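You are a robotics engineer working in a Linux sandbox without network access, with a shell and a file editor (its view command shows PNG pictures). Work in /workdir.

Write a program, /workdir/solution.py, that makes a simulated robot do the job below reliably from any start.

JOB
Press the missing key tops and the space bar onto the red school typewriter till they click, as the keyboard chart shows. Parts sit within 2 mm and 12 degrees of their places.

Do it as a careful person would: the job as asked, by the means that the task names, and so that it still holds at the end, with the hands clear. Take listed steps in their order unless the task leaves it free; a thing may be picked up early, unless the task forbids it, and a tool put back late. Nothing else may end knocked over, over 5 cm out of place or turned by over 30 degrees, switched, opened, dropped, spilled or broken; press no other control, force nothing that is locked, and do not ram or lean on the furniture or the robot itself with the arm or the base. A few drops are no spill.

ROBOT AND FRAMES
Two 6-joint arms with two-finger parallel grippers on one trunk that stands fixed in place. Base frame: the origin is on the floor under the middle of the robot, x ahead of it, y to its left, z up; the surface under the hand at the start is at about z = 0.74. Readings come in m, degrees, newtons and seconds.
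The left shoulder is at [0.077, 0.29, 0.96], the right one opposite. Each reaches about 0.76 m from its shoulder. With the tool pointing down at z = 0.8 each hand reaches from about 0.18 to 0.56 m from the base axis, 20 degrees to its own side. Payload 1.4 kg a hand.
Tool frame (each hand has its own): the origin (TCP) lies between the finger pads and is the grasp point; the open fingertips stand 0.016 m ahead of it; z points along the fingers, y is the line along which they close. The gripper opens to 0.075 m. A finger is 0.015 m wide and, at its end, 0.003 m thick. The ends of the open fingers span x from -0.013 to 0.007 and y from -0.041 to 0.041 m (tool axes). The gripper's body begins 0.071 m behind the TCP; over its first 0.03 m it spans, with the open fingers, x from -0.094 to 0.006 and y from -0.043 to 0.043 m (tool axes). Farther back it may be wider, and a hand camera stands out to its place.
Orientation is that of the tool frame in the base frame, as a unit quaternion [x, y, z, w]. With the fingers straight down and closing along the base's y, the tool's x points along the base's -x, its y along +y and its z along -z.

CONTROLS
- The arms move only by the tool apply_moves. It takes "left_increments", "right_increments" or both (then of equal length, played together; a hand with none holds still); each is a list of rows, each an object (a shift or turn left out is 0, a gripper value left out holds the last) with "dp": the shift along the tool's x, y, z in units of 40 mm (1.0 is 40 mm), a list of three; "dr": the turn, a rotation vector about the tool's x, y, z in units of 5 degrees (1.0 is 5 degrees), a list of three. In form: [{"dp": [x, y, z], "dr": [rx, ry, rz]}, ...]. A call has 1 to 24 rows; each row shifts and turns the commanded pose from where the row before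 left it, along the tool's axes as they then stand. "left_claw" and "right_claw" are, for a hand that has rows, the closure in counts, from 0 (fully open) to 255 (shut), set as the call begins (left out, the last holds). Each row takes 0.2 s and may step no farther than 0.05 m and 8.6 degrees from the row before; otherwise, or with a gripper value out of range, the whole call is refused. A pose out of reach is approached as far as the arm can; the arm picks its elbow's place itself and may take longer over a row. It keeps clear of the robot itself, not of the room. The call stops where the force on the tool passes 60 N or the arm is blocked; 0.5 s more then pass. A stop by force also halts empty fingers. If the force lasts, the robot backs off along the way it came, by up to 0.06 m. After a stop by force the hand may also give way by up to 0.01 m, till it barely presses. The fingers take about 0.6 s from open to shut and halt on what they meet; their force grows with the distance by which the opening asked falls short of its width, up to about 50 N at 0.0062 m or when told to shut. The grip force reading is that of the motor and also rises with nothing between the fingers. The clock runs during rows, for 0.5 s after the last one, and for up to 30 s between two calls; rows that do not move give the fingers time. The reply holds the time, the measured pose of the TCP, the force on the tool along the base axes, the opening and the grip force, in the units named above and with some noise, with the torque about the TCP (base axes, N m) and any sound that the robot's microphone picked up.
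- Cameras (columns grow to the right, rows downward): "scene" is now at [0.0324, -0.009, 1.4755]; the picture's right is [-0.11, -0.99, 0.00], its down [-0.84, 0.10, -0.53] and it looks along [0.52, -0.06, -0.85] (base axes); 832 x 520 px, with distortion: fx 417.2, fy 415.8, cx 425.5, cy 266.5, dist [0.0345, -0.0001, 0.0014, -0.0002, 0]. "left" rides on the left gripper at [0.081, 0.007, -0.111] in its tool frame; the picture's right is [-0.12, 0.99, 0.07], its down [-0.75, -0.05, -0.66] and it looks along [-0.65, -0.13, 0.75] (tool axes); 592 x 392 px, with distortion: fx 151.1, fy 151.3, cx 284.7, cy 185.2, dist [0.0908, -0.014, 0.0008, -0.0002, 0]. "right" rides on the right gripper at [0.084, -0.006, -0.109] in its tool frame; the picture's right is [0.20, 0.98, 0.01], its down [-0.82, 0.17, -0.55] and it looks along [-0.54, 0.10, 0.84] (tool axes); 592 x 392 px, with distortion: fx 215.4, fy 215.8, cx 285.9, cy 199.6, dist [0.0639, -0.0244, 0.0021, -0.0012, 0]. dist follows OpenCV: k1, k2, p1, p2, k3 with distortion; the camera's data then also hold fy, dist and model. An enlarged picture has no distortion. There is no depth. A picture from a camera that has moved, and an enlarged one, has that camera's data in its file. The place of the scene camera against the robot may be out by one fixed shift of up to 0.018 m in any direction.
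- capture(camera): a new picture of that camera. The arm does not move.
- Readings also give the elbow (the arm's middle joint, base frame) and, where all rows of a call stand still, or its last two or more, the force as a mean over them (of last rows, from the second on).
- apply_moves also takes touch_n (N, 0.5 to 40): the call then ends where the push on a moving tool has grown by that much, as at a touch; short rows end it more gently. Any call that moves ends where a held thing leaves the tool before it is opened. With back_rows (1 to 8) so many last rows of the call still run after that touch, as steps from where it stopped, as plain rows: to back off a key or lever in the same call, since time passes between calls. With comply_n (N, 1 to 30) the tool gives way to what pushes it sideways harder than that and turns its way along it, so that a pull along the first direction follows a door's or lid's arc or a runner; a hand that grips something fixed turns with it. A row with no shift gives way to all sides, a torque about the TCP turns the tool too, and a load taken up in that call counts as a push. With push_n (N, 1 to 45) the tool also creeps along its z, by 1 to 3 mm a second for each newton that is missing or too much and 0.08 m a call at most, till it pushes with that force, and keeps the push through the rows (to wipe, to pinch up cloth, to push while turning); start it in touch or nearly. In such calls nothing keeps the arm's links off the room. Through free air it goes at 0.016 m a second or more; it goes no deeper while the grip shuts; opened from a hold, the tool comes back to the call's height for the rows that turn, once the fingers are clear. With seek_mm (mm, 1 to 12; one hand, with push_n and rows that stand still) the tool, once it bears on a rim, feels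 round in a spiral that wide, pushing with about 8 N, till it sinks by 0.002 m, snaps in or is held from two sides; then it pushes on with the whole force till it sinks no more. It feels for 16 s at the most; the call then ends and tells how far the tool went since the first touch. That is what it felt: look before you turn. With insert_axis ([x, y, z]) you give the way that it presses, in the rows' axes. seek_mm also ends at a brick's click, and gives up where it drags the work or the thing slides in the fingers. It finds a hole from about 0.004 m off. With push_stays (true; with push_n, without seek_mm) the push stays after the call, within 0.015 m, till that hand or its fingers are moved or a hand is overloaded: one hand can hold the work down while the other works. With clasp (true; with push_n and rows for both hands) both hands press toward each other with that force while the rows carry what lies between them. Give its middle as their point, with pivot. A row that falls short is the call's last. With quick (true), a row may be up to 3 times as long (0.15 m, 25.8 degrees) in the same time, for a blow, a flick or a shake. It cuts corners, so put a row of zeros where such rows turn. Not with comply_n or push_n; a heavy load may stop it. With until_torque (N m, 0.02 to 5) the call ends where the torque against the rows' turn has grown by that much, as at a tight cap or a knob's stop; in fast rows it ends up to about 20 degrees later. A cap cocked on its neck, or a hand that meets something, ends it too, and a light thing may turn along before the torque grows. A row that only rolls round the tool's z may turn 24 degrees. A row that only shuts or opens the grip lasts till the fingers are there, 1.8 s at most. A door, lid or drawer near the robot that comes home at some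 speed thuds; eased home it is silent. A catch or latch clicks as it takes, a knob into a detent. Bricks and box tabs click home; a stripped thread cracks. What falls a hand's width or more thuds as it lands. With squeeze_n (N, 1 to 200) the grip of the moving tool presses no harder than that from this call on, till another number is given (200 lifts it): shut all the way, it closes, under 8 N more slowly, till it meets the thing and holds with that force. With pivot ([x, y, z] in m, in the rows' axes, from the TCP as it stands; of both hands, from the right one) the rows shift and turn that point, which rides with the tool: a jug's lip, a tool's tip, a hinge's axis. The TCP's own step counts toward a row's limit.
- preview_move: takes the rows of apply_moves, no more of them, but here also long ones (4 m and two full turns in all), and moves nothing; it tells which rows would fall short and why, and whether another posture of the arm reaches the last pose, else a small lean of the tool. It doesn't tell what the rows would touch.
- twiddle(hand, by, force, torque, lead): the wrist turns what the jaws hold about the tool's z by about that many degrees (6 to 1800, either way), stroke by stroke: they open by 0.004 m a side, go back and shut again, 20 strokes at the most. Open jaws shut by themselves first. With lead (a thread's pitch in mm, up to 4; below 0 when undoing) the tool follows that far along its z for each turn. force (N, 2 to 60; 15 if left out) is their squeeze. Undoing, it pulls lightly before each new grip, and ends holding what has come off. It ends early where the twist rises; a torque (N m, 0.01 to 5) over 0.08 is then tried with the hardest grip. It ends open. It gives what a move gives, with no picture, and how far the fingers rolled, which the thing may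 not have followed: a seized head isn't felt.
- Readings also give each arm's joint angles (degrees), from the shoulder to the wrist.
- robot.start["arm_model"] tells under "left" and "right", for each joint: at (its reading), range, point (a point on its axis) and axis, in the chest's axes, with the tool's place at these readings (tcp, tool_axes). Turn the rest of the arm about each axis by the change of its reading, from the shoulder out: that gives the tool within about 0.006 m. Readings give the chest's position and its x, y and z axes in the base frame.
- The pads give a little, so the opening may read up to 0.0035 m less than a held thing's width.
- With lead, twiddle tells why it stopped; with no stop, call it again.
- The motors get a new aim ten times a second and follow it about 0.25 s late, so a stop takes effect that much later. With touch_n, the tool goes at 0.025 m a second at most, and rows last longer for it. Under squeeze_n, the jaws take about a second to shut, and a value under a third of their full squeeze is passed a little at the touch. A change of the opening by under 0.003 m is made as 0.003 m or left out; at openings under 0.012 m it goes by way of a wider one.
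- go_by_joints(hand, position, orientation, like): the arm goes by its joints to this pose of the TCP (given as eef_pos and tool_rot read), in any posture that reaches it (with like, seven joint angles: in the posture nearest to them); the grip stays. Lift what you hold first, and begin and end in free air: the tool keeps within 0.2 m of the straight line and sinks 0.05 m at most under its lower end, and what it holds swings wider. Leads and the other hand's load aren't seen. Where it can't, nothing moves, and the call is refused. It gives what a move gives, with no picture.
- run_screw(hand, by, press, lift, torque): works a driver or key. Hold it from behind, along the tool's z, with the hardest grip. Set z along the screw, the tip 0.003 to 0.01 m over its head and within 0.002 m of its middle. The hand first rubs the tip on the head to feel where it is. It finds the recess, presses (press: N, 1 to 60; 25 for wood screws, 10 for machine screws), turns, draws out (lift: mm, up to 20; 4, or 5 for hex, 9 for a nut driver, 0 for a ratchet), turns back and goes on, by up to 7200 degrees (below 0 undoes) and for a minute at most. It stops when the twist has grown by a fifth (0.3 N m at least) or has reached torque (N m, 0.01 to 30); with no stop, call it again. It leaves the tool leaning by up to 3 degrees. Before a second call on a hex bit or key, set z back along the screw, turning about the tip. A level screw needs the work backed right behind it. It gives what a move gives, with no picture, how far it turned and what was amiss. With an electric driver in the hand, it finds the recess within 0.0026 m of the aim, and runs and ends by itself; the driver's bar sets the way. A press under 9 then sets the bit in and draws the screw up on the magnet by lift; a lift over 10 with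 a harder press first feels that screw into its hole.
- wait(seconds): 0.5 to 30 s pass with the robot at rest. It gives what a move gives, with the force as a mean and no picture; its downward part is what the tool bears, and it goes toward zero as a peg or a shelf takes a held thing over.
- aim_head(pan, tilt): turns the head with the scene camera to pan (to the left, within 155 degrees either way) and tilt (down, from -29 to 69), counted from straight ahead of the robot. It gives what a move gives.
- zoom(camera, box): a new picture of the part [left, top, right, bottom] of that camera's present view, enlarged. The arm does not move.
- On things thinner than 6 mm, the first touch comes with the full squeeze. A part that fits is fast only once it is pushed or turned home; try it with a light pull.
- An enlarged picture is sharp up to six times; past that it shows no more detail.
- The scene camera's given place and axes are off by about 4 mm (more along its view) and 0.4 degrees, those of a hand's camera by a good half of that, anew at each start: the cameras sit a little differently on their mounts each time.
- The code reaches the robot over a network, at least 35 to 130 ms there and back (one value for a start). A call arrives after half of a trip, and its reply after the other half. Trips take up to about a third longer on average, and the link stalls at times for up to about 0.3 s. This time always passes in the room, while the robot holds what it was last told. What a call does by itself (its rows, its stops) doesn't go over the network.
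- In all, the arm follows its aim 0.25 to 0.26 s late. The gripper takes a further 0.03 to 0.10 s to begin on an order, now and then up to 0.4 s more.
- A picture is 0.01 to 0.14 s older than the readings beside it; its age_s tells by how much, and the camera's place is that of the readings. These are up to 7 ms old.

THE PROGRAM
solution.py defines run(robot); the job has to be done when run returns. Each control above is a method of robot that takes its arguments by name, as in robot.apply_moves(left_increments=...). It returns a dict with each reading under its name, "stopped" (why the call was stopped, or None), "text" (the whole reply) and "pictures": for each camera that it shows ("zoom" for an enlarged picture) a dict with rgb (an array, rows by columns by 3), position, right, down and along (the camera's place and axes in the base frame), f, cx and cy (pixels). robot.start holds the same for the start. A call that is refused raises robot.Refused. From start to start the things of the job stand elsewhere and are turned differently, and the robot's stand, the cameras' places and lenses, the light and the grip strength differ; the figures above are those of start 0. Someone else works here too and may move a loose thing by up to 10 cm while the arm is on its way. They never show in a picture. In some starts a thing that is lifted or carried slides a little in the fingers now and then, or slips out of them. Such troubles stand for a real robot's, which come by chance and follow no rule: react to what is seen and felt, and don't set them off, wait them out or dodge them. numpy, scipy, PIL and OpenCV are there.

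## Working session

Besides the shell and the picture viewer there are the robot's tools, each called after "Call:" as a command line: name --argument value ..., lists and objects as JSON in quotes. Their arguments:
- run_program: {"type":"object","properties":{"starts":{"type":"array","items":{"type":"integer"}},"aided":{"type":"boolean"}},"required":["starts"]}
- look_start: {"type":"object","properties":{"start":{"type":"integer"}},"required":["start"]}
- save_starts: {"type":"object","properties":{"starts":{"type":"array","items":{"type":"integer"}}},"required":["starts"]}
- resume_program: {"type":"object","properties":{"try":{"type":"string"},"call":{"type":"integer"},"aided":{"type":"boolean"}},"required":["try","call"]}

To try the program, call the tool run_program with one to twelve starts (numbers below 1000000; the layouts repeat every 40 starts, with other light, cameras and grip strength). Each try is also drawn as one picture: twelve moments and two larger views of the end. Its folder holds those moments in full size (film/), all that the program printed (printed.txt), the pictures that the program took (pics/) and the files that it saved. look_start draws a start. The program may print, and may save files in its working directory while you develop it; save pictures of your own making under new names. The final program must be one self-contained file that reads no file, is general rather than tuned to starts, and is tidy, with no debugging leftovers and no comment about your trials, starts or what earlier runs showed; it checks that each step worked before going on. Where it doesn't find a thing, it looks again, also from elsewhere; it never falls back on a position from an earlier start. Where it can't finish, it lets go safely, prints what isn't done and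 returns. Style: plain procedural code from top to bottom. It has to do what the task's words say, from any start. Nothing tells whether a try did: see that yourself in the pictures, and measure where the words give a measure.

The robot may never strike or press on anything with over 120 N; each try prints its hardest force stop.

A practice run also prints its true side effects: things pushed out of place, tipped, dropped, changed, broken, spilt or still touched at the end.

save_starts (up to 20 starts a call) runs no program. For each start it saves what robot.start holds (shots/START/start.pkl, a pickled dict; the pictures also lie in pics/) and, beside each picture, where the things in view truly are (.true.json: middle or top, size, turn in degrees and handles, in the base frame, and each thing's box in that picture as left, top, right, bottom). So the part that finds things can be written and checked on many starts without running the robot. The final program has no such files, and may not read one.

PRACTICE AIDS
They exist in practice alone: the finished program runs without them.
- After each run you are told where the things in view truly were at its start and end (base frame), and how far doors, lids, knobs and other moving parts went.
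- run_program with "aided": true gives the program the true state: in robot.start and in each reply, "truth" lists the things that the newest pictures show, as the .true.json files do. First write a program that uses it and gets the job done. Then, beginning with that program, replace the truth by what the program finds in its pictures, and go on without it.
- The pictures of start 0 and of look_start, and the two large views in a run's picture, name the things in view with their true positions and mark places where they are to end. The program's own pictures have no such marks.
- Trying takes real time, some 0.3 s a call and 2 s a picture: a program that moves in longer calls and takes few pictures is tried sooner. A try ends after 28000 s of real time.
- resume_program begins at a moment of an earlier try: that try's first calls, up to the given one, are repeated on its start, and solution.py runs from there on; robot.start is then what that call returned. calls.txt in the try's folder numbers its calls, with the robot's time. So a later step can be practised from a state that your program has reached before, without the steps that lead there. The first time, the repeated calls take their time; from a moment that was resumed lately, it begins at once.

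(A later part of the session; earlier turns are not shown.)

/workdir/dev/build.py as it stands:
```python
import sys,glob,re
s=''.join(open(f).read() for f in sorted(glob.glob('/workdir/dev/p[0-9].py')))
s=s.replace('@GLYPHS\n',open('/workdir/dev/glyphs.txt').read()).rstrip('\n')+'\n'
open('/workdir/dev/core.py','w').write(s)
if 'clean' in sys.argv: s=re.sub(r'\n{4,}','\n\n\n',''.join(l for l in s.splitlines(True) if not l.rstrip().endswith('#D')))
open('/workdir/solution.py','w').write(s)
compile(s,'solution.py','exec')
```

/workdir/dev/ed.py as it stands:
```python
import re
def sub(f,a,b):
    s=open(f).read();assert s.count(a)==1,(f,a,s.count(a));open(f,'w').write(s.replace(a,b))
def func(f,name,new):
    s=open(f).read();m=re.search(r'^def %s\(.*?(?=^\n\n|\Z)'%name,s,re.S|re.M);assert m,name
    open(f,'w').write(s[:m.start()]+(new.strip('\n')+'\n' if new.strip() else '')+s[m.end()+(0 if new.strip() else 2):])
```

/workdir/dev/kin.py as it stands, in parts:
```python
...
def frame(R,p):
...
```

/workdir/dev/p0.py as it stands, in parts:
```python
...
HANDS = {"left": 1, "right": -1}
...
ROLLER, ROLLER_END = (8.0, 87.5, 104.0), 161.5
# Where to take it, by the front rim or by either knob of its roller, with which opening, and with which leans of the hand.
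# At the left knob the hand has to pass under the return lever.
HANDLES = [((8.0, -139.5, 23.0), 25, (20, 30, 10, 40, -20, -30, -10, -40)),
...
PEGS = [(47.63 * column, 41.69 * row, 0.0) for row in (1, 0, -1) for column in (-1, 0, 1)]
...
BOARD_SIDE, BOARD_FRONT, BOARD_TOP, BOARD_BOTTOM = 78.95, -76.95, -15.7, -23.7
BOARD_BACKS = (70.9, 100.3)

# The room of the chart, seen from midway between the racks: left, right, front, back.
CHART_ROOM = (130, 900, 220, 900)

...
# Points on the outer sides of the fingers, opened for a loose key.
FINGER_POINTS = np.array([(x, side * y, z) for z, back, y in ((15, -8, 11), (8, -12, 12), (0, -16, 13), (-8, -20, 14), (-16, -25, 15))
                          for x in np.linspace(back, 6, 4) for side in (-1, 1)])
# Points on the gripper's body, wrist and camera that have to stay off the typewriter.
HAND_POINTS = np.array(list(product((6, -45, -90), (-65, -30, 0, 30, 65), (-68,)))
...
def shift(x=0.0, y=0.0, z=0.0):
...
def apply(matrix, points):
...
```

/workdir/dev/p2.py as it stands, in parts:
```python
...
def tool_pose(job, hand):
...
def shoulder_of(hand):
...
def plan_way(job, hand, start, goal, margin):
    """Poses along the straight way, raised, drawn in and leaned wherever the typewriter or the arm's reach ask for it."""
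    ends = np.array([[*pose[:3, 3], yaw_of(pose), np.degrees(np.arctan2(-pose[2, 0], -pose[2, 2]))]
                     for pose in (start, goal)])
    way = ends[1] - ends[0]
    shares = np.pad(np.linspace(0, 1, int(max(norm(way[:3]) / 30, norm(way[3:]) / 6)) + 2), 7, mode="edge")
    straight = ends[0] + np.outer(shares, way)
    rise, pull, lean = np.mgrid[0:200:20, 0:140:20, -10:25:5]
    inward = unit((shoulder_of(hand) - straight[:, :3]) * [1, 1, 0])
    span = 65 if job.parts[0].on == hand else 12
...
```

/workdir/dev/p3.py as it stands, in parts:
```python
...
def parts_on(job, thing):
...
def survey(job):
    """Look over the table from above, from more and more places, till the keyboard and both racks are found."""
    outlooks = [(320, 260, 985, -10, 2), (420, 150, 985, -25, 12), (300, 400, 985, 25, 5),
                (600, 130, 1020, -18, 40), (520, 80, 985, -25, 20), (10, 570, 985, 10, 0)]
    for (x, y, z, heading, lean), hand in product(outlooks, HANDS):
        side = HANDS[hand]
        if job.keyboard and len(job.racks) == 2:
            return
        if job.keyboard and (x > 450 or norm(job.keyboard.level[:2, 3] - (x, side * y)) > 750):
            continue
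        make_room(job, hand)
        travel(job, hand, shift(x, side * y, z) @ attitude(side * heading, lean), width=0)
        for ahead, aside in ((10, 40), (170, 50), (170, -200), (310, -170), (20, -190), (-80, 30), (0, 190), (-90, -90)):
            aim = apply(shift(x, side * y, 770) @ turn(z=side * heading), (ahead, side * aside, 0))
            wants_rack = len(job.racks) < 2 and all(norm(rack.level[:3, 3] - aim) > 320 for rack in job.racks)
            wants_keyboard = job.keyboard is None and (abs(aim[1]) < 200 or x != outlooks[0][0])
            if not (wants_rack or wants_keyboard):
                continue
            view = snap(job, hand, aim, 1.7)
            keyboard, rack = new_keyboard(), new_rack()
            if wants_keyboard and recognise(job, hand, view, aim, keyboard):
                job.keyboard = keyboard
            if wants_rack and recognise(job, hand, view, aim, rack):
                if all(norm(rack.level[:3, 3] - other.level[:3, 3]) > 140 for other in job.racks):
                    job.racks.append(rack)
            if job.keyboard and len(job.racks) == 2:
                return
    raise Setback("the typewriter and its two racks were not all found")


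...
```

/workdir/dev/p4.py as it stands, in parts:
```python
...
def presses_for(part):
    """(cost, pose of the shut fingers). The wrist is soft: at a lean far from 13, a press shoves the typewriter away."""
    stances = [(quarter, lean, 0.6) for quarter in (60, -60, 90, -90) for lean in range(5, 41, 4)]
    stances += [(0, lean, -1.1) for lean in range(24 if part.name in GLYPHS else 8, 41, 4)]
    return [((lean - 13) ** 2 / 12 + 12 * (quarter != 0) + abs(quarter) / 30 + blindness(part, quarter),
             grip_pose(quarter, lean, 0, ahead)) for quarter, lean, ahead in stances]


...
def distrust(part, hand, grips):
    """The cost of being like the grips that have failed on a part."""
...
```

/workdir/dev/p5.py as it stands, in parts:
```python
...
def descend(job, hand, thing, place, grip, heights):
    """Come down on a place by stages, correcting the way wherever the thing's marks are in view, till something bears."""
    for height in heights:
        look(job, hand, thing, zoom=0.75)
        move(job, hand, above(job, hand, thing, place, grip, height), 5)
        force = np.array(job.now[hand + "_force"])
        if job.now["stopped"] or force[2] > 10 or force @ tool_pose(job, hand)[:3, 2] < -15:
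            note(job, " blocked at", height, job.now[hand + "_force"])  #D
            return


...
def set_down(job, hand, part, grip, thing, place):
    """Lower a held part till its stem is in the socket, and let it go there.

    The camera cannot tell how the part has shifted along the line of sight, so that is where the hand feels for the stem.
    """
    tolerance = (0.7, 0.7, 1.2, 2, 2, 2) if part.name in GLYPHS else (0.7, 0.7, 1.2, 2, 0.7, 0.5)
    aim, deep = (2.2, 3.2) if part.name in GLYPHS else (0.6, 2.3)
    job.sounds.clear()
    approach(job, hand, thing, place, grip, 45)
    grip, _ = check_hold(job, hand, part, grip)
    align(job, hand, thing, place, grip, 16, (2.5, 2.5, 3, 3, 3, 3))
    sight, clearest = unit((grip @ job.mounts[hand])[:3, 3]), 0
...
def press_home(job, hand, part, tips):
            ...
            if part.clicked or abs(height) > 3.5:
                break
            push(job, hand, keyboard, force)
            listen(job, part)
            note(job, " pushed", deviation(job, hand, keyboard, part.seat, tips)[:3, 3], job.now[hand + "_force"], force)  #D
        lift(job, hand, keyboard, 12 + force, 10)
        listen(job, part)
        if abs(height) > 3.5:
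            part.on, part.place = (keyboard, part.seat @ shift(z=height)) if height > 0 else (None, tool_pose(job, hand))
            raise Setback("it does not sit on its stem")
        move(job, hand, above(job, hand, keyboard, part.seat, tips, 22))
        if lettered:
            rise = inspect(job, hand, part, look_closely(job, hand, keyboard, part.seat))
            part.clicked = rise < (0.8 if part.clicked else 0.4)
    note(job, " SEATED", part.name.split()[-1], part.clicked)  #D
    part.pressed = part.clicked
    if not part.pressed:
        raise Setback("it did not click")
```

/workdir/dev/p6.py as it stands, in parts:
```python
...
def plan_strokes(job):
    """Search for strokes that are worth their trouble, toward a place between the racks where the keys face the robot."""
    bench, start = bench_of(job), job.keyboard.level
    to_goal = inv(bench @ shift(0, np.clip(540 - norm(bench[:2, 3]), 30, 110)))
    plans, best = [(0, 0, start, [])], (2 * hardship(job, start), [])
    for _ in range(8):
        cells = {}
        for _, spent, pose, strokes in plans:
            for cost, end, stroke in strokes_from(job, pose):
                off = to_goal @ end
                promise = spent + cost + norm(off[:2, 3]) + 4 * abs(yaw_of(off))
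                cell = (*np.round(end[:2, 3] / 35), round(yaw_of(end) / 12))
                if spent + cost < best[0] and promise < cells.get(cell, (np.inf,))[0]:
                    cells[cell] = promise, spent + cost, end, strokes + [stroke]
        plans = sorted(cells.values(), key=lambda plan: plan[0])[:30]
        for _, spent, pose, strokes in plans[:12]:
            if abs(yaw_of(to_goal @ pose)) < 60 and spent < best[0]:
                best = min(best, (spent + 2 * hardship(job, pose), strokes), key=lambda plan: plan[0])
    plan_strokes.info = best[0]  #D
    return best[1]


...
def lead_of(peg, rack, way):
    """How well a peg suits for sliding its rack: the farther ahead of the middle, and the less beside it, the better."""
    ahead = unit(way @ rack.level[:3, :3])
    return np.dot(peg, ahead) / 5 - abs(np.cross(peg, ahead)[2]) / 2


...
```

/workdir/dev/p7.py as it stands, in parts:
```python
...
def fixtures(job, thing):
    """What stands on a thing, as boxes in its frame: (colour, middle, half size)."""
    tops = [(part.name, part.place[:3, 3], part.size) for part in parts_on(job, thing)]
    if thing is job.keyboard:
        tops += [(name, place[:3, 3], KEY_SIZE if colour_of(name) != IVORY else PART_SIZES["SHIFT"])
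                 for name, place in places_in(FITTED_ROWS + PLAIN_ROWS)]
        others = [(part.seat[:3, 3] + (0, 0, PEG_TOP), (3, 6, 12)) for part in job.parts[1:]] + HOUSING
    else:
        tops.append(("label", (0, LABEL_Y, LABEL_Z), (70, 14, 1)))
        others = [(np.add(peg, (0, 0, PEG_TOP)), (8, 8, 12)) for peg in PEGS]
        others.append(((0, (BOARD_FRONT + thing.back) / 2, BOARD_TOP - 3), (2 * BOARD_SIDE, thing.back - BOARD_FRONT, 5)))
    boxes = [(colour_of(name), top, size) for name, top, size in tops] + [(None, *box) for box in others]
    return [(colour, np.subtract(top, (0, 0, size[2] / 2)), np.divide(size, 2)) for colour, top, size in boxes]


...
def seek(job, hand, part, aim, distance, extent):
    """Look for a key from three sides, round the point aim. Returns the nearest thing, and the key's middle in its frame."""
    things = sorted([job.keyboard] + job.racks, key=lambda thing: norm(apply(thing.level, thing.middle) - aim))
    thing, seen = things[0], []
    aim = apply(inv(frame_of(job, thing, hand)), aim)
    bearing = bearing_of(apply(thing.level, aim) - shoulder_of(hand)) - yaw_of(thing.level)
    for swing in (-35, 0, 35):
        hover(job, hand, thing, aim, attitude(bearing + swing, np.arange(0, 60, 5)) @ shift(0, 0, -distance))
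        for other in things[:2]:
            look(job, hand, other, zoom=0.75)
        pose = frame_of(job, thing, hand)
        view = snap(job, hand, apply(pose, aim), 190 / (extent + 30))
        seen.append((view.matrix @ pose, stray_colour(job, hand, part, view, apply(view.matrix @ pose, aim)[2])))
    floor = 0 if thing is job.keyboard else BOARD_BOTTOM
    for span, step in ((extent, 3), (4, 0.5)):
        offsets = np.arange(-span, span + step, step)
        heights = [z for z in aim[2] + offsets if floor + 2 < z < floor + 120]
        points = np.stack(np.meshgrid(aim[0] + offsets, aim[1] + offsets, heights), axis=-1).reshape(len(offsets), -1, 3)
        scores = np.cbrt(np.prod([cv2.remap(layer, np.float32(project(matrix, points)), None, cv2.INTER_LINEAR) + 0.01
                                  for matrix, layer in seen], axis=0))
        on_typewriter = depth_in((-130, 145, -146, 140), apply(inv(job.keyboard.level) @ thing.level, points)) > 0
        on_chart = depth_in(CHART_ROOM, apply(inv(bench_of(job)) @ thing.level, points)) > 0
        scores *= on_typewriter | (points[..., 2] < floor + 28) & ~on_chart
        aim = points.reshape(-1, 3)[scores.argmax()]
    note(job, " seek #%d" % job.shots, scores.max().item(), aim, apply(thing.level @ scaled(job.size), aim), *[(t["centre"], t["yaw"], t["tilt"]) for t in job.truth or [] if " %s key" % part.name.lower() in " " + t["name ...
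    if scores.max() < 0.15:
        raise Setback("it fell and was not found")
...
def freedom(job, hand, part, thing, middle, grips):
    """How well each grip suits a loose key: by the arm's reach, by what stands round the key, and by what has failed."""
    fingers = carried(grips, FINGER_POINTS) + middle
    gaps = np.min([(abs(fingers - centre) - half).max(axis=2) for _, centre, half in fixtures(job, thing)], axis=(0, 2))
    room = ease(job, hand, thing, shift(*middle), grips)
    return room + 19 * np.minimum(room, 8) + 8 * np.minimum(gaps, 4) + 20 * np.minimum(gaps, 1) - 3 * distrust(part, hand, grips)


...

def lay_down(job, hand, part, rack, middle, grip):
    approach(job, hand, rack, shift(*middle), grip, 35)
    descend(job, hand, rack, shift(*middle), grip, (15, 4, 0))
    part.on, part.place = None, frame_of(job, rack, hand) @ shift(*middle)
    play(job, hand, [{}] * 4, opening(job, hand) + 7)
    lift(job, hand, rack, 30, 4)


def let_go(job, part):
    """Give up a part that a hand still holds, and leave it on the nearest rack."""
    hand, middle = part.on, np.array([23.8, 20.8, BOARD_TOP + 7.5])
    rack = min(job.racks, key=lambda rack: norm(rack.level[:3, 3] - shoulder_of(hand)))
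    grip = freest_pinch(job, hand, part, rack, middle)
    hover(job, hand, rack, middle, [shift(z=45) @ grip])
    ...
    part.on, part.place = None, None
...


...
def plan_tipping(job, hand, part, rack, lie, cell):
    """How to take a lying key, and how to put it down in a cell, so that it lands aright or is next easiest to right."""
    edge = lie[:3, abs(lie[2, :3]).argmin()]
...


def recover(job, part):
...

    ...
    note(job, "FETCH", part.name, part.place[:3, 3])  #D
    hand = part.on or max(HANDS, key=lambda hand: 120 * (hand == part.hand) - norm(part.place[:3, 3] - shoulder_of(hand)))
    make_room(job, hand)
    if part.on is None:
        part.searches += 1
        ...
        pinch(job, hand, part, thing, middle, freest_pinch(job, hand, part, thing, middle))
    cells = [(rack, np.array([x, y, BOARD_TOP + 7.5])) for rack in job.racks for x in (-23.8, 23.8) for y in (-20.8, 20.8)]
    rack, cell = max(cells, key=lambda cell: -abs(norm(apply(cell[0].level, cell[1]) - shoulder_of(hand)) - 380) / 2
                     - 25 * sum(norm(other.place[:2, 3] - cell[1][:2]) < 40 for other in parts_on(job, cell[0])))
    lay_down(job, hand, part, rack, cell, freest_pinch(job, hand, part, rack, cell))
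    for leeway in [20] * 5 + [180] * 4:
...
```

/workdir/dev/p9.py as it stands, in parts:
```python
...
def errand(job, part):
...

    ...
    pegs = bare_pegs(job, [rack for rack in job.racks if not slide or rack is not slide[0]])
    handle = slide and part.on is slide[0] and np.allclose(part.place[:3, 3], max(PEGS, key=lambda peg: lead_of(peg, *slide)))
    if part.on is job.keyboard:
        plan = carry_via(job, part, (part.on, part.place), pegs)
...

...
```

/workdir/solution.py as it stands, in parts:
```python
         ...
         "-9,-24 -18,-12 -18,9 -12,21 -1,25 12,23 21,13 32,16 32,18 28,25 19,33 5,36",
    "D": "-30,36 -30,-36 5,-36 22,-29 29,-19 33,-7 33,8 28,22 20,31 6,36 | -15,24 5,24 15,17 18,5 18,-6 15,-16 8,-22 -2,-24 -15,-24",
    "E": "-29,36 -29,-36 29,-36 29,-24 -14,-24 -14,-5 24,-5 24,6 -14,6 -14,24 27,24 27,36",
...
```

```bash
cd /workdir/dev; sed -i '99,109s/\bline\b/probe/g' p1.py; sed -i 's/\battempt\b/repeat/g' p5.py; python3 - <<'EOF'
from ed import *
sub('glyphs.txt','18,5 18,-6 15,-16 8,-22 -2,-24 -15,-24",','18,5 18,-6 "\n         "15,-16 8,-22 -2,-24 -15,-24",')
sub('p0.py','''# Where to take it, by the front rim or by either knob of its roller, with which opening, and with which leans of the hand.
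''','''# Where to take it (the front rim, either knob of its roller), with which opening and with which leans of the hand.
''')
sub('p0.py','''FINGER_POINTS = np.array([(x, side * y, z) for z, back, y in ((15, -8, 11), (8, -12, 12), (0, -16, 13), (-8, -20, 14), (-16, -25, 15))
''','''FINGER_POINTS = np.array([(x, side * y, z)
                          for z, back, y in ((15, -8, 11), (8, -12, 12), (0, -16, 13), (-8, -20, 14), (-16, -25, 15))
''')
sub('p2.py',"Poses along the straight way, raised, drawn in and leaned wherever the typewriter or the arm's reach ask for it.","Poses along the straight way, raised, drawn in and leaned where the typewriter or the arm's reach need it.")
sub('p3.py','''    for (x, y, z, heading, lean), hand in product(outlooks, HANDS):''','''    glances = [(10, 40), (170, 50), (170, -200), (310, -170), (20, -190), (-80, 30), (0, 190), (-90, -90)]
    for (x, y, z, heading, lean), hand in product(outlooks, HANDS):''')
sub('p3.py','for ahead, aside in ((10, 40), (170, 50), (170, -200), (310, -170), (20, -190), (-80, 30), (0, 190), (-90, -90)):','for ahead, aside in glances:')
sub('p4.py','The wrist is soft: at a lean far from 13, a press shoves the typewriter away.','The wrist is soft: at a lean far from 13, a press shoves the typewriter.')
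sub('p5.py',"correcting the way wherever the thing's marks are in view, till something bears.","correcting the way where the thing's marks show, till something bears.")
sub('p5.py',"The camera cannot tell how the part has shifted along the line of sight, so that is where the hand feels for the stem.","The camera cannot tell how the part has shifted along the line of sight, so the hand feels that way for the stem.")
sub('p5.py','''            part.on, part.place = (keyboard, part.seat @ shift(z=height)) if height > 0 else (None, tool_pose(job, hand))
''','''            part.on = keyboard if height > 0 else None
            part.place = part.seat @ shift(z=height) if height > 0 else tool_pose(job, hand)
''')
sub('p6.py',"Search for strokes that are worth their trouble, toward a place between the racks where the keys face the robot.","Search for worthwhile strokes toward a place between the racks where the keys face the robot.")
sub('p6.py',"How well a peg suits for sliding its rack: the farther ahead of the middle, and the less beside it, the better.","How well a peg suits for sliding its rack: best far ahead of the middle, and not beside it.")
sub('p7.py','''        others.append(((0, (BOARD_FRONT + thing.back) / 2, BOARD_TOP - 3), (2 * BOARD_SIDE, thing.back - BOARD_FRONT, 5)))
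''','''        length = thing.back - BOARD_FRONT
        others.append(((0, BOARD_FRONT + length / 2, BOARD_TOP - 3), (2 * BOARD_SIDE, length, 5)))
''')
sub('p7.py',"Look for a key from three sides, round the point aim. Returns the nearest thing, and the key's middle in its frame.","Look for a key round the point aim, from three sides. Returns the nearest thing and the key's place in it.")
sub('p7.py','''        points = np.stack(np.meshgrid(aim[0] + offsets, aim[1] + offsets, heights), axis=-1).reshape(len(offsets), -1, 3)
''','''        grid = np.meshgrid(aim[0] + offsets, aim[1] + offsets, heights)
        points = np.stack(grid, axis=-1).reshape(len(offsets), -1, 3)
''')
sub('p7.py',"How well each grip suits a loose key: by the arm's reach, by what stands round the key, and by what has failed.","How well each grip suits a loose key: by the arm's reach, what stands round the key, and what has failed.")
sub('p7.py','''    return room + 19 * np.minimum(room, 8) + 8 * np.minimum(gaps, 4) + 20 * np.minimum(gaps, 1) - 3 * distrust(part, hand, grips)
''','''    merit = room + 19 * np.minimum(room, 8) + 8 * np.minimum(gaps, 4) + 20 * np.minimum(gaps, 1)
    return merit - 3 * distrust(part, hand, grips)
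''')
sub('p7.py',"How to take a lying key, and how to put it down in a cell, so that it lands aright or is next easiest to right.","How to take a lying key and put it down in a cell, so that it lands aright or is next easiest to right.")
sub('p7.py','''    hand = part.on or max(HANDS, key=lambda hand: 120 * (hand == part.hand) - norm(part.place[:3, 3] - shoulder_of(hand)))
''','''    hand = part.on or max(HANDS, key=lambda hand: 120 * (hand == part.hand) - norm(lost_at[:3, 3] - shoulder_of(hand)))
''')
sub('p7.py','''    cells = [(rack, np.array([x, y, BOARD_TOP + 7.5])) for rack in job.racks for x in (-23.8, 23.8) for y in (-20.8, 20.8)]
    rack, cell = max(cells, key=lambda cell: -abs(norm(apply(cell[0].level, cell[1]) - shoulder_of(hand)) - 380) / 2
                     - 25 * sum(norm(other.place[:2, 3] - cell[1][:2]) < 40 for other in parts_on(job, cell[0])))
''','''    rack, cell = handiest_cell(job, hand)
''')
sub('p7.py','''def lay_down(job, hand, part, rack, middle, grip):''','''def handiest_cell(job, hand):
    """The rack, and the spot between its pegs, that is within easiest reach and has the fewest keys round it."""
    cells = list(product(job.racks, CELLS))
    costs = [abs(norm(apply(rack.level, cell) - shoulder_of(hand)) - 380) / 2
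             + 25 * sum(norm(part.place[:2, 3] - cell[:2]) < 40 for part in parts_on(job, rack)) for rack, cell in cells]
    return cells[np.argmin(costs)]


def lay_down(job, hand, part, rack, middle, grip):''')
sub('p7.py','''    hand, middle = part.on, np.array([23.8, 20.8, BOARD_TOP + 7.5])
    rack = min(job.racks, key=lambda rack: norm(rack.level[:3, 3] - shoulder_of(hand)))
''','''    hand = part.on
    rack, middle = handiest_cell(job, hand)
''')
sub('p7.py','leave it on the nearest rack','leave it on a rack')
sub('p0.py','''BOARD_BACKS = (70.9, 100.3)
''','''BOARD_BACKS = (70.9, 100.3)
# Where a loose key can be laid between the pegs.
CELLS = np.array(list(product((-23.8, 23.8), (-20.8, 20.8), [BOARD_TOP + 7.5])))
''')
sub('p9.py','''    handle = slide and part.on is slide[0] and np.allclose(part.place[:3, 3], max(PEGS, key=lambda peg: lead_of(peg, *slide)))
''','''    handle = (slide and part.on is slide[0]
              and np.allclose(part.place[:3, 3], max(PEGS, key=lambda peg: lead_of(peg, *slide))))
''')
EOF
python3 build.py clean; awk 'length>120 {print NR": "length": "$0}' ../solution.py | cut -c1-170
```

```text
1548: 121:              + 25 * sum(norm(part.place[:2, 3] - cell[:2]) < 40 for part in parts_on(job, rack)) for rack, cell in cells]
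```

```bash
cd /workdir/dev; python3 - <<'EOF'
from ed import *
sub('p7.py','''    costs = [abs(norm(apply(rack.level, cell) - shoulder_of(hand)) - 380) / 2
             + 25 * sum(norm(part.place[:2, 3] - cell[:2]) < 40 for part in parts_on(job, rack)) for rack, cell in cells]
''','''    costs = [abs(norm(apply(rack.level, cell) - shoulder_of(hand)) - 380)
             + 50 * sum(norm(part.place[:2, 3] - cell[:2]) < 40 for part in parts_on(job, rack))
             for rack, cell in cells]
''')
EOF
python3 build.py
```

```text
(no output)
```

Call:
run_program --starts '[321,322,324,330,335,340,341,343,344,349,350,354]' --aided true

```text
start 321: the program ran to its end; ended at 857 s after 823 calls; force stops 0; side effects: none; picture: runs/050_start321/film.png
truly, at the start (base frame, m): red school typewriter middle [0.445, -0.122, 0.818], turned -86.0 degrees; space bar middle [0.427, -0.364, 0.768], turned 114.0 degrees; letter a key top middle [0.32, -0.412, 0.767], turned -66.0 degrees; letter s key top middle [0.402, 0.215, 0.767], turned -88.0 degrees; letter d key top middle [0.326, 0.167, 0.767], turned -88.0 degrees; letter f key top middle [0.374, -0.437, 0.767], turned -66.0 degrees; letter g key top middle [0.367, 0.124, 0.767], turned -88.0 degrees; letter h key top middle [0.338, -0.453, 0.767], turned -66.0 degrees; letter j key top middle [0.356, -0.396, 0.767], turned -66.0 degrees; letter k key top middle [0.406, 0.125, 0.767], turned -88.0 degrees; letter l key top middle [0.363, 0.213, 0.767], turned -88.0 degrees; letter z key top middle [0.327, 0.122, 0.767], turned -88.0 degrees; letter x key top middle [0.391, -0.38, 0.767], turned -66.0 degrees; letter c key top middle [0.337, -0.355, 0.767], turned -66.0 degrees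; letter v key top middle [0.324, 0.211, 0.767], turned -88.0 degrees; letter b key top middle [0.373, -0.339, 0.767], turned -66.0 degrees
truly, at the end (base frame, m): red school typewriter middle [0.445, -0.121, 0.818], turned -86.0 degrees; space bar middle [0.331, -0.145, 0.78], turned -86.0 degrees; letter a key top middle [0.36, -0.06, 0.791], turned -87.0 degrees; letter s key top middle [0.362, -0.077, 0.791], turned -86.0 degrees; letter d key top middle [0.363, -0.094, 0.791], turned -86.0 degrees; letter f key top middle [0.364, -0.111, 0.791], turned -85.0 degrees; letter g key top middle [0.366, -0.128, 0.791], turned -86.0 degrees; letter h key top middle [0.367, -0.145, 0.791], turned -87.0 degrees; letter j key top middle [0.368, -0.162, 0.791], turned -86.0 degrees; letter k key top middle [0.37, -0.179, 0.791], turned -86.0 degrees; letter l key top middle [0.371, -0.196, 0.791], turned -85.0 degrees; letter z key top middle [0.344, -0.067, 0.783], turned -85.0 degrees; letter x key top middle [0.345, -0.085, 0.783], turned -86.0 degrees; letter c key top middle [0.346, -0.102, 0.783], turned -86.0 degrees; letter v key top middle [0.347, -0.119, 0.783], turned -86.0 degrees; letter b key top middle [0.349, -0.137, 0.783], turned -86.0 degrees

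start 322: the program ran to its end; ended at 872 s after 813 calls; force stops 0; side effects: none; picture: runs/050_start322/film.png
truly, at the start (base frame, m): red school typewriter middle [0.575, 0.031, 0.809], turned -72.0 degrees; space bar middle [0.557, -0.288, 0.755], turned -87.0 degrees; letter a key top middle [0.432, -0.294, 0.754], turned -87.0 degrees; letter s key top middle [0.448, 0.343, 0.754], turned -68.0 degrees; letter d key top middle [0.39, 0.267, 0.754], turned -68.0 degrees; letter f key top middle [0.476, -0.34, 0.754], turned -87.0 degrees; letter g key top middle [0.446, 0.239, 0.754], turned -68.0 degrees; letter h key top middle [0.434, -0.342, 0.754], turned -87.0 degrees; letter j key top middle [0.474, -0.292, 0.754], turned -87.0 degrees; letter k key top middle [0.485, 0.255, 0.754], turned -68.0 degrees; letter z key top middle [0.408, 0.223, 0.754], turned -68.0 degrees; letter x key top middle [0.515, -0.29, 0.754], turned -87.0 degrees; letter c key top middle [0.471, -0.245, 0.754], turned -87.0 degrees; letter v key top middle [0.372, 0.311, 0.754], turned -68.0 degrees; letter b key top middle [0.513, -0.243, 0.754], turned -87.0 degrees; letter n key top middle [0.467, 0.299, 0.754], turned -68.0 degrees
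truly, at the end (base frame, m): red school typewriter middle [0.574, 0.03, 0.809], turned -71.0 degrees; space bar middle [0.463, -0.024, 0.768], turned -71.0 degrees; letter a key top middle [0.471, 0.071, 0.78], turned -71.0 degrees; letter s key top middle [0.477, 0.054, 0.78], turned -71.0 degrees; letter d key top middle [0.482, 0.037, 0.78], turned -72.0 degrees; letter f key top middle [0.488, 0.02, 0.78], turned -72.0 degrees; letter g key top middle [0.494, 0.002, 0.78], turned -71.0 degrees; letter h key top middle [0.5, -0.015, 0.78], turned -73.0 degrees; letter j key top middle [0.506, -0.032, 0.78], turned -71.0 degrees; letter k key top middle [0.511, -0.049, 0.78], turned -71.0 degrees; letter l key top middle [0.517, -0.066, 0.78], turned -71.0 degrees; letter z key top middle [0.455, 0.059, 0.771], turned -71.0 degrees; letter x key top middle [0.461, 0.042, 0.771], turned -71.0 degrees; letter c key top middle [0.467, 0.024, 0.771], turned -71.0 degrees; letter v key top middle [0.473, 0.007, 0.771], turned -71.0 degrees; letter b key top middle [0.479, -0.011, 0.771], turned -71.0 degrees

start 324: the program ran to its end; ended at 1099 s after 1030 calls; force stops 1, the hardest at 60 N; side effects: none; picture: runs/050_start324/film.png
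truly, at the start (base frame, m): red school typewriter middle [0.527, -0.079, 0.805], turned -100.0 degrees; space bar middle [0.428, -0.373, 0.752], turned 98.0 degrees; letter a key top middle [0.309, -0.391, 0.752], turned -82.0 degrees; letter s key top middle [0.489, 0.208, 0.752], turned -107.0 degrees; letter d key top middle [0.398, 0.188, 0.752], turned -107.0 degrees; letter f key top middle [0.355, -0.431, 0.752], turned -82.0 degrees; letter g key top middle [0.423, 0.132, 0.752], turned -107.0 degrees; letter h key top middle [0.316, -0.437, 0.752], turned -82.0 degrees; letter j key top middle [0.349, -0.385, 0.752], turned -82.0 degrees; letter k key top middle [0.461, 0.12, 0.752], turned -107.0 degrees; letter l key top middle [0.45, 0.22, 0.752], turned -107.0 degrees; letter z key top middle [0.384, 0.144, 0.752], turned -107.0 degrees; letter x key top middle [0.388, -0.379, 0.752], turned -82.0 degrees; letter c key top middle [0.342, -0.34, 0.752], turned -82.0 degrees; letter v key top middle [0.412, 0.232, 0.752], turned -107.0 degrees; letter b key top middle [0.382, -0.334, 0.752], turned -82.0 degrees
truly, at the end (base frame, m): red school typewriter middle [0.527, -0.079, 0.805], turned -100.0 degrees; space bar middle [0.408, -0.072, 0.765], turned -100.0 degrees; letter a key top middle [0.459, 0.004, 0.777], turned -101.0 degrees; letter s key top middle [0.456, -0.013, 0.777], turned -96.0 degrees; letter d key top middle [0.453, -0.03, 0.777], turned -101.0 degrees; letter f key top middle [0.449, -0.048, 0.777], turned -100.0 degrees; letter g key top middle [0.446, -0.065, 0.777], turned -100.0 degrees; letter h key top middle [0.443, -0.082, 0.777], turned -99.0 degrees; letter j key top middle [0.44, -0.099, 0.777], turned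 -102.0 degrees; letter k key top middle [0.437, -0.117, 0.777], turned -102.0 degrees; letter l key top middle [0.434, -0.134, 0.777], turned -100.0 degrees; letter z key top middle [0.44, 0.001, 0.768], turned -100.0 degrees; letter x key top middle [0.437, -0.016, 0.768], turned -100.0 degrees; letter c key top middle [0.434, -0.034, 0.768], turned -100.0 degrees; letter v key top middle [0.431, -0.051, 0.768], turned -101.0 degrees; letter b key top middle [0.427, -0.069, 0.768], turned -99.0 degrees

start 330: the program ran to its end; ended at 1321 s after 1191 calls; force stops 0; side effects: none; picture: runs/050_start330/film.png
truly, at the start (base frame, m): red school typewriter middle [0.606, 0.053, 0.821], turned -95.0 degrees; space bar middle [0.562, -0.209, 0.769], turned 106.0 degrees; letter a key top middle [0.448, -0.241, 0.769], turned -74.0 degrees; letter s key top middle [0.549, 0.439, 0.769], turned -96.0 degrees; letter d key top middle [0.465, 0.401, 0.769], turned -96.0 degrees; letter f key top middle [0.498, -0.274, 0.769], turned -74.0 degrees; letter g key top middle [0.5, 0.352, 0.769], turned -96.0 degrees; letter h key top middle [0.46, -0.285, 0.769], turned -74.0 degrees; letter j key top middle [0.486, -0.231, 0.769], turned -74.0 degrees; letter l key top middle [0.509, 0.442, 0.769], turned -96.0 degrees; letter z key top middle [0.461, 0.356, 0.769], turned -96.0 degrees; letter x key top middle [0.524, -0.22, 0.769], turned -74.0 degrees; letter c key top middle [0.474, -0.187, 0.769], turned -74.0 degrees; letter v key top middle [0.47, 0.446, 0.769], turned -96.0 degrees; letter b key top middle [0.512, -0.176, 0.769], turned -74.0 degrees; letter n key top middle [0.544, 0.393, 0.769], turned -96.0 degrees
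truly, at the end (base frame, m): red school typewriter middle [0.606, 0.053, 0.821], turned -95.0 degrees; space bar middle [0.488, 0.048, 0.782], turned -95.0 degrees; letter a key top middle [0.531, 0.128, 0.793], turned -95.0 degrees; letter s key top middle [0.529, 0.111, 0.793], turned -95.0 degrees; letter d key top middle [0.528, 0.094, 0.793], turned -95.0 degrees; letter f key top middle [0.527, 0.076, 0.793], turned -94.0 degrees; letter g key top middle [0.525, 0.059, 0.793], turned -95.0 degrees; letter h key top middle [0.524, 0.042, 0.793], turned -95.0 degrees; letter j key top middle [0.522, 0.025, 0.793], turned -95.0 degrees; letter k key top middle [0.521, 0.007, 0.793], turned -95.0 degrees; letter l key top middle [0.52, -0.01, 0.793], turned -95.0 degrees; letter z key top middle [0.513, 0.124, 0.785], turned -95.0 degrees; letter x key top middle [0.511, 0.106, 0.785], turned -95.0 degrees; letter c key top middle [0.51, 0.088, 0.785], turned -96.0 degrees; letter v key top middle [0.508, 0.071, 0.785], turned -95.0 degrees; letter b key top middle [0.507, 0.053, 0.785], turned -95.0 degrees

start 335: the program ran to its end; ended at 946 s after 908 calls; force stops 0; side effects: none; picture: runs/050_start335/film.png
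truly, at the start (base frame, m): red school typewriter middle [0.628, -0.007, 0.821], turned -103.0 degrees; space bar middle [0.558, -0.317, 0.768], turned 69.0 degrees; letter a key top middle [0.445, -0.275, 0.768], turned -111.0 degrees; letter s key top middle [0.554, 0.344, 0.768], turned -90.0 degrees; letter d key top middle [0.474, 0.297, 0.768], turned -90.0 degrees; letter g key top middle [0.514, 0.251, 0.768], turned -90.0 degrees; letter j key top middle [0.483, -0.289, 0.768], turned -111.0 degrees; letter k key top middle [0.555, 0.252, 0.768], turned -90.0 degrees; letter l key top middle [0.514, 0.343, 0.768], turned -90.0 degrees; letter z key top middle [0.474, 0.251, 0.768], turned -90.0 degrees; letter x key top middle [0.521, -0.303, 0.768], turned -111.0 degrees; letter c key top middle [0.499, -0.246, 0.768], turned -111.0 degrees; letter v key top middle [0.473, 0.343, 0.768], turned -90.0 degrees; letter b key top middle [0.537, -0.26, 0.768], turned -111.0 degrees; letter n key top middle [0.554, 0.298, 0.768], turned -90.0 degrees; letter m key top middle [0.461, -0.232, 0.768], turned -111.0 degrees
truly, at the end (base frame, m): red school typewriter middle [0.628, -0.007, 0.821], turned -103.0 degrees; space bar middle [0.509, 0.005, 0.781], turned 78.0 degrees; letter a key top middle [0.563, 0.079, 0.793], turned -103.0 degrees; letter s key top middle [0.559, 0.062, 0.793], turned -103.0 degrees; letter d key top middle [0.555, 0.045, 0.793], turned -103.0 degrees; letter f key top middle [0.551, 0.028, 0.793], turned -103.0 degrees; letter g key top middle [0.548, 0.011, 0.793], turned -103.0 degrees; letter h key top middle [0.544, -0.007, 0.793], turned -103.0 degrees; letter j key top middle [0.54, -0.024, 0.793], turned -103.0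 degrees; letter k key top middle [0.536, -0.041, 0.793], turned -103.0 degrees; letter l key top middle [0.532, -0.058, 0.793], turned -103.0 degrees; letter z key top middle [0.544, 0.077, 0.784], turned -103.0 degrees; letter x key top middle [0.54, 0.06, 0.784], turned -103.0 degrees; letter c key top middle [0.536, 0.042, 0.784], turned -102.0 degrees; letter v key top middle [0.532, 0.025, 0.784], turned -103.0 degrees; letter b key top middle [0.528, 0.007, 0.784], turned -103.0 degrees

start 340: the program ran to its end; ended at 1236 s after 1096 calls; force stops 0; side effects: none; picture: runs/050_start340/film.png
truly, at the start (base frame, m): red school typewriter middle [0.659, -0.094, 0.82], turned -95.0 degrees; space bar middle [0.58, -0.384, 0.766], turned 91.0 degrees; letter a key top middle [0.455, -0.385, 0.765], turned -89.0 degrees; letter s key top middle [0.599, 0.246, 0.765], turned -114.0 degrees; letter d key top middle [0.503, 0.236, 0.765], turned -114.0 degrees; letter f key top middle [0.497, -0.433, 0.765], turned -89.0 degrees; letter g key top middle [0.522, 0.175, 0.765], turned -114.0 degrees; letter h key top middle [0.455, -0.433, 0.765], turned -89.0 degrees; letter j key top middle [0.497, -0.385, 0.765], turned -89.0 degrees; letter k key top middle [0.561, 0.158, 0.765], turned -114.0 degrees; letter l key top middle [0.561, 0.263, 0.765], turned -114.0 degrees; letter z key top middle [0.484, 0.192, 0.765], turned -114.0 degrees; letter x key top middle [0.539, -0.384, 0.765], turned -89.0 degrees; letter c key top middle [0.496, -0.337, 0.765], turned -89.0 degrees; letter v key top middle [0.522, 0.279, 0.765], turned -114.0 degrees; letter b key top middle [0.538, -0.336, 0.765], turned -89.0 degrees
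truly, at the end (base frame, m): red school typewriter middle [0.659, -0.094, 0.82], turned -95.0 degrees; space bar middle [0.535, -0.098, 0.779], turned -95.0 degrees; letter a key top middle [0.581, -0.014, 0.791], turned -97.0 degrees; letter s key top middle [0.579, -0.033, 0.791], turned -97.0 degrees; letter d key top middle [0.577, -0.051, 0.791], turned -95.0 degrees; letter f key top middle [0.576, -0.069, 0.791], turned -97.0 degrees; letter g key top middle [0.574, -0.087, 0.791], turned -95.0 degrees; letter h key top middle [0.572, -0.105, 0.791], turned -96.0 degrees; letter j key top middle [0.571, -0.123, 0.791], turned -95.0 degrees; letter k key top middle [0.569, -0.141, 0.791], turned -96.0 degrees; letter l key top middle [0.567, -0.159, 0.791], turned -96.0 degrees; letter z key top middle [0.562, -0.019, 0.782], turned -95.0 degrees; letter x key top middle [0.56, -0.037, 0.782], turned -96.0 degrees; letter c key top middle [0.558, -0.056, 0.782], turned -95.0 degrees; letter v key top middle [0.556, -0.074, 0.782], turned -98.0 degrees; letter b key top middle [0.555, -0.093, 0.782], turned -95.0 degrees

start 341: the program ran to its end; ended at 1019 s after 960 calls; force stops 0; side effects: none; picture: runs/050_start341/film.png
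truly, at the start (base frame, m): red school typewriter middle [0.631, -0.053, 0.815], turned -75.0 degrees; space bar middle [0.587, -0.366, 0.764], turned -106.0 degrees; letter a key top middle [0.472, -0.334, 0.763], turned -106.0 degrees; letter s key top middle [0.54, 0.269, 0.763], turned -90.0 degrees; letter d key top middle [0.461, 0.223, 0.763], turned -90.0 degrees; letter f key top middle [0.498, -0.388, 0.763], turned -106.0 degrees; letter g key top middle [0.501, 0.177, 0.763], turned -90.0 degrees; letter h key top middle [0.46, -0.378, 0.763], turned -106.0 degrees; letter j key top middle [0.51, -0.344, 0.763], turned -106.0 degrees; letter k key top middle [0.541, 0.178, 0.763], turned -90.0 degrees; letter l key top middle [0.501, 0.268, 0.763], turned -90.0 degrees; letter z key top middle [0.461, 0.177, 0.763], turned -90.0 degrees; letter x key top middle [0.548, -0.355, 0.763], turned -106.0 degrees; letter c key top middle [0.522, -0.301, 0.763], turned -106.0 degrees; letter v key top middle [0.461, 0.268, 0.763], turned -90.0 degrees; letter b key top middle [0.561, -0.311, 0.763], turned -106.0 degrees
truly, at the end (base frame, m): red school typewriter middle [0.601, -0.019, 0.815], turned -91.0 degrees; space bar middle [0.483, -0.032, 0.777], turned -91.0 degrees; letter a key top middle [0.521, 0.051, 0.788], turned -91.0 degrees; letter s key top middle [0.521, 0.034, 0.788], turned -91.0 degrees; letter d key top middle [0.52, 0.016, 0.788], turned -91.0 degrees; letter f key top middle [0.52, -0.001, 0.788], turned -91.0 degrees; letter g key top middle [0.52, -0.018, 0.788], turned -92.0 degrees; letter h key top middle [0.52, -0.035, 0.788], turned -91.0 degrees; letter j key top middle [0.519, -0.053, 0.788], turned -91.0 degrees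; letter k key top middle [0.519, -0.07, 0.788], turned -91.0 degrees; letter l key top middle [0.519, -0.087, 0.788], turned -91.0 degrees; letter z key top middle [0.503, 0.045, 0.779], turned -90.0 degrees; letter x key top middle [0.503, 0.028, 0.779], turned -91.0 degrees; letter c key top middle [0.503, 0.01, 0.779], turned -91.0 degrees; letter v key top middle [0.502, -0.007, 0.779], turned -91.0 degrees; letter b key top middle [0.502, -0.025, 0.779], turned -91.0 degrees

start 343: the program ran to its end; ended at 1138 s after 1016 calls; force stops 0; side effects: none; picture: runs/050_start343/film.png
truly, at the start (base frame, m): red school typewriter middle [0.659, -0.079, 0.81], turned -105.0 degrees; space bar middle [0.59, -0.383, 0.756], turned 80.0 degrees; letter a key top middle [0.467, -0.363, 0.756], turned -100.0 degrees; letter s key top middle [0.553, 0.263, 0.756], turned -72.0 degrees; letter d key top middle [0.489, 0.192, 0.756], turned -72.0 degrees; letter f key top middle [0.5, -0.416, 0.756], turned -100.0 degrees; letter g key top middle [0.543, 0.16, 0.756], turned -72.0 degrees; letter h key top middle [0.46, -0.409, 0.756], turned -100.0 degrees; letter j key top middle [0.508, -0.369, 0.756], turned -100.0 degrees; letter k key top middle [0.582, 0.173, 0.756], turned -72.0 degrees; letter l key top middle [0.513, 0.25, 0.756], turned -72.0 degrees; letter z key top middle [0.504, 0.147, 0.756], turned -72.0 degrees; letter x key top middle [0.549, -0.376, 0.756], turned -100.0 degrees; letter c key top middle [0.516, -0.323, 0.756], turned -100.0 degrees; letter v key top middle [0.474, 0.237, 0.756], turned -72.0 degrees; letter b key top middle [0.557, -0.33, 0.756], turned -100.0 degrees
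truly, at the end (base frame, m): red school typewriter middle [0.66, -0.079, 0.81], turned -105.0 degrees; space bar middle [0.537, -0.063, 0.77], turned -105.0 degrees; letter a key top middle [0.596, 0.011, 0.782], turned -105.0 degrees; letter s key top middle [0.591, -0.006, 0.782], turned -105.0 degrees; letter d key top middle [0.587, -0.024, 0.782], turned -106.0 degrees; letter f key top middle [0.582, -0.041, 0.782], turned -105.0 degrees; letter g key top middle [0.578, -0.059, 0.782], turned -105.0 degrees; letter h key top middle [0.573, -0.076, 0.782], turned -105.0 degrees; letter j key top middle [0.569, -0.093, 0.782], turned -105.0 degrees; letter k key top middle [0.564, -0.111, 0.782], turned -104.0 degrees; letter l key top middle [0.559, -0.128, 0.782], turned -105.0 degrees; letter z key top middle [0.577, 0.01, 0.773], turned -103.0 degrees; letter x key top middle [0.572, -0.008, 0.773], turned -105.0 degrees; letter c key top middle [0.567, -0.026, 0.773], turned -105.0 degrees; letter v key top middle [0.562, -0.043, 0.773], turned -105.0 degrees; letter b key top middle [0.558, -0.061, 0.773], turned -105.0 degrees

start 344: the program ran to its end; ended at 1229 s after 1086 calls; force stops 0; side effects: none; picture: runs/050_start344/film.png
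truly, at the start (base frame, m): red school typewriter middle [0.648, 0.129, 0.814], turned -99.0 degrees; space bar middle [0.629, -0.203, 0.763], turned -80.0 degrees; letter a key top middle [0.514, -0.223, 0.763], turned -80.0 degrees; letter s key top middle [0.531, 0.432, 0.763], turned -63.0 degrees; letter d key top middle [0.481, 0.357, 0.763], turned -63.0 degrees; letter f key top middle [0.56, -0.261, 0.763], turned -80.0 degrees; letter g key top middle [0.536, 0.335, 0.763], turned -63.0 degrees; letter h key top middle [0.522, -0.267, 0.763], turned -80.0 degrees; letter j key top middle [0.553, -0.217, 0.763], turned -80.0 degrees; letter k key top middle [0.571, 0.352, 0.763], turned -63.0 degrees; letter l key top middle [0.496, 0.414, 0.763], turned -63.0 degrees; letter z key top middle [0.501, 0.317, 0.763], turned -63.0 degrees; letter x key top middle [0.591, -0.21, 0.763], turned -80.0 degrees; letter c key top middle [0.545, -0.173, 0.763], turned -80.0 degrees; letter v key top middle [0.461, 0.397, 0.763], turned -63.0 degrees; letter n key top middle [0.551, 0.392, 0.763], turned -63.0 degrees
truly, at the end (base frame, m): red school typewriter middle [0.58, 0.084, 0.814], turned -77.0 degrees; space bar middle [0.472, 0.043, 0.776], turned -77.0 degrees; letter a key top middle [0.488, 0.131, 0.787], turned -77.0 degrees; letter s key top middle [0.491, 0.114, 0.787], turned -77.0 degrees; letter d key top middle [0.495, 0.098, 0.787], turned -77.0 degrees; letter f key top middle [0.499, 0.081, 0.787], turned -74.0 degrees; letter g key top middle [0.503, 0.065, 0.787], turned -77.0 degrees; letter h key top middle [0.507, 0.048, 0.787], turned -76.0 degrees; letter j key top middle [0.511, 0.032, 0.787], turned -77.0 degrees; letter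 k key top middle [0.515, 0.015, 0.787], turned -77.0 degrees; letter l key top middle [0.518, -0.001, 0.787], turned -76.0 degrees; letter z key top middle [0.472, 0.121, 0.778], turned -77.0 degrees; letter x key top middle [0.476, 0.104, 0.778], turned -77.0 degrees; letter c key top middle [0.48, 0.088, 0.778], turned -77.0 degrees; letter v key top middle [0.484, 0.071, 0.778], turned -77.0 degrees; letter b key top middle [0.488, 0.054, 0.778], turned -77.0 degrees

start 349: the program ran to its end; ended at 998 s after 884 calls; force stops 0; side effects: none; picture: runs/050_start349/film.png
truly, at the start (base frame, m): red school typewriter middle [0.654, -0.085, 0.802], turned -96.0 degrees; space bar middle [0.549, -0.341, 0.752], turned 105.0 degrees; letter a key top middle [0.436, -0.372, 0.751], turned -75.0 degrees; letter s key top middle [0.606, 0.192, 0.751], turned -104.0 degrees; letter d key top middle [0.519, 0.168, 0.751], turned -104.0 degrees; letter f key top middle [0.485, -0.405, 0.751], turned -75.0 degrees; letter g key top middle [0.546, 0.115, 0.751], turned -104.0 degrees; letter h key top middle [0.448, -0.415, 0.751], turned -75.0 degrees; letter j key top middle [0.473, -0.362, 0.751], turned -75.0 degrees; letter k key top middle [0.584, 0.105, 0.751], turned -104.0 degrees; letter l key top middle [0.568, 0.201, 0.751], turned -104.0 degrees; letter z key top middle [0.509, 0.124, 0.751], turned -104.0 degrees; letter x key top middle [0.511, -0.352, 0.751], turned -75.0 degrees; letter c key top middle [0.462, -0.319, 0.751], turned -75.0 degrees; letter v key top middle [0.53, 0.211, 0.751], turned -104.0 degrees; letter b key top middle [0.499, -0.309, 0.751], turned -75.0 degrees
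truly, at the end (base frame, m): red school typewriter middle [0.582, -0.088, 0.802], turned -94.0 degrees; space bar middle [0.466, -0.095, 0.764], turned -94.0 degrees; letter a key top middle [0.507, -0.015, 0.775], turned -96.0 degrees; letter s key top middle [0.506, -0.032, 0.775], turned -91.0 degrees; letter d key top middle [0.505, -0.049, 0.775], turned -94.0 degrees; letter f key top middle [0.504, -0.066, 0.775], turned -95.0 degrees; letter g key top middle [0.503, -0.083, 0.775], turned -94.0 degrees; letter h key top middle [0.502, -0.1, 0.775], turned -94.0 degrees; letter j key top middle [0.501, -0.117, 0.775], turned -94.0 degrees; letter k key top middle [0.499, -0.134, 0.775], turned -96.0 degrees; letter l key top middle [0.498, -0.151, 0.775], turned -94.0 degrees; letter z key top middle [0.49, -0.02, 0.767], turned -95.0 degrees; letter x key top middle [0.488, -0.037, 0.767], turned -94.0 degrees; letter c key top middle [0.487, -0.054, 0.767], turned -93.0 degrees; letter v key top middle [0.486, -0.072, 0.767], turned -94.0 degrees; letter b key top middle [0.485, -0.089, 0.767], turned -94.0 degrees
Not fitted: N (it is out of reach)

start 350: the program ran to its end; ended at 1099 s after 961 calls; force stops 0; side effects: none; picture: runs/050_start350/film.png
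truly, at the start (base frame, m): red school typewriter middle [0.637, 0.102, 0.821], turned -66.0 degrees; space bar middle [0.603, -0.268, 0.769], turned 76.0 degrees; letter a key top middle [0.486, -0.24, 0.768], turned -104.0 degrees; letter s key top middle [0.535, 0.41, 0.768], turned -95.0 degrees; letter d key top middle [0.451, 0.371, 0.768], turned -95.0 degrees; letter f key top middle [0.514, -0.294, 0.768], turned -104.0 degrees; letter g key top middle [0.487, 0.322, 0.768], turned -95.0 degrees; letter h key top middle [0.475, -0.285, 0.768], turned -104.0 degrees; letter j key top middle [0.525, -0.25, 0.768], turned -104.0 degrees; letter k key top middle [0.527, 0.318, 0.768], turned -95.0 degrees; letter l key top middle [0.495, 0.413, 0.768], turned -95.0 degrees; letter z key top middle [0.447, 0.325, 0.768], turned -95.0 degrees; letter x key top middle [0.564, -0.259, 0.768], turned -104.0 degrees; letter c key top middle [0.536, -0.205, 0.768], turned -104.0 degrees; letter v key top middle [0.455, 0.416, 0.768], turned -95.0 degrees; letter b key top middle [0.575, -0.214, 0.768], turned -104.0 degrees
truly, at the end (base frame, m): red school typewriter middle [0.596, 0.11, 0.821], turned -75.0 degrees; space bar middle [0.486, 0.063, 0.782], turned 106.0 degrees; letter a key top middle [0.499, 0.154, 0.793], turned -71.0 degrees; letter s key top middle [0.504, 0.137, 0.793], turned -78.0 degrees; letter d key top middle [0.508, 0.121, 0.793], turned -75.0 degrees; letter f key top middle [0.513, 0.104, 0.793], turned -74.0 degrees; letter g key top middle [0.518, 0.087, 0.793], turned -75.0 degrees; letter h key top middle [0.523, 0.07, 0.793], turned -74.0 degrees; letter j key top middle [0.527, 0.053, 0.793], turned -73.0 degrees;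 letter k key top middle [0.532, 0.037, 0.793], turned -75.0 degrees; letter l key top middle [0.537, 0.02, 0.793], turned -73.0 degrees; letter z key top middle [0.484, 0.144, 0.785], turned -75.0 degrees; letter x key top middle [0.488, 0.127, 0.785], turned -74.0 degrees; letter c key top middle [0.493, 0.109, 0.785], turned -74.0 degrees; letter v key top middle [0.498, 0.092, 0.785], turned -75.0 degrees; letter b key top middle [0.502, 0.075, 0.785], turned -74.0 degrees

start 354: the program ran to its end; ended at 904 s after 763 calls; force stops 0; side effects: none; picture: runs/050_start354/film.png
truly, at the start (base frame, m): red school typewriter middle [0.513, 0.058, 0.811], turned -26.0 degrees; space bar middle [0.523, -0.253, 0.756], turned 84.0 degrees; letter a key top middle [0.398, -0.238, 0.756], turned -96.0 degrees; letter s key top middle [0.502, 0.394, 0.756], turned -86.0 degrees; letter d key top middle [0.422, 0.34, 0.756], turned -86.0 degrees; letter f key top middle [0.434, -0.29, 0.756], turned -96.0 degrees; letter g key top middle [0.468, 0.296, 0.756], turned -86.0 degrees; letter h key top middle [0.393, -0.286, 0.756], turned -96.0 degrees; letter j key top middle [0.44, -0.243, 0.756], turned -96.0 degrees; letter k key top middle [0.509, 0.299, 0.756], turned -86.0 degrees; letter l key top middle [0.461, 0.391, 0.756], turned -86.0 degrees; letter z key top middle [0.426, 0.292, 0.756], turned -86.0 degrees; letter x key top middle [0.481, -0.248, 0.756], turned -96.0 degrees; letter c key top middle [0.445, -0.196, 0.756], turned -96.0 degrees; letter v key top middle [0.419, 0.388, 0.756], turned -86.0 degrees; letter b key top middle [0.487, -0.2, 0.756], turned -96.0 degrees
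truly, at the end (base frame, m): red school typewriter middle [0.513, 0.058, 0.811], turned -26.0 degrees; space bar middle [0.473, -0.059, 0.77], turned -26.0 degrees; letter a key top middle [0.411, 0.013, 0.782], turned -26.0 degrees; letter s key top middle [0.427, 0.005, 0.782], turned -27.0 degrees; letter d key top middle [0.444, -0.003, 0.782], turned -27.0 degrees; letter f key top middle [0.46, -0.011, 0.782], turned -27.0 degrees; letter g key top middle [0.476, -0.019, 0.782], turned -26.0 degrees; letter h key top middle [0.492, -0.027, 0.782], turned -26.0 degrees; letter j key top middle [0.509, -0.035, 0.782], turned -26.0 degrees; letter k key top middle [0.525, -0.043, 0.782], turned -24.0 degrees; letter l key top middle [0.541, -0.051, 0.782], turned -26.0 degrees; letter z key top middle [0.408, -0.006, 0.773], turned -26.0 degrees; letter x key top middle [0.425, -0.014, 0.773], turned -26.0 degrees; letter c key top middle [0.442, -0.022, 0.773], turned -26.0 degrees; letter v key top middle [0.458, -0.031, 0.773], turned -26.0 degrees; letter b key top middle [0.475, -0.039, 0.773], turned -27.0 degrees
```

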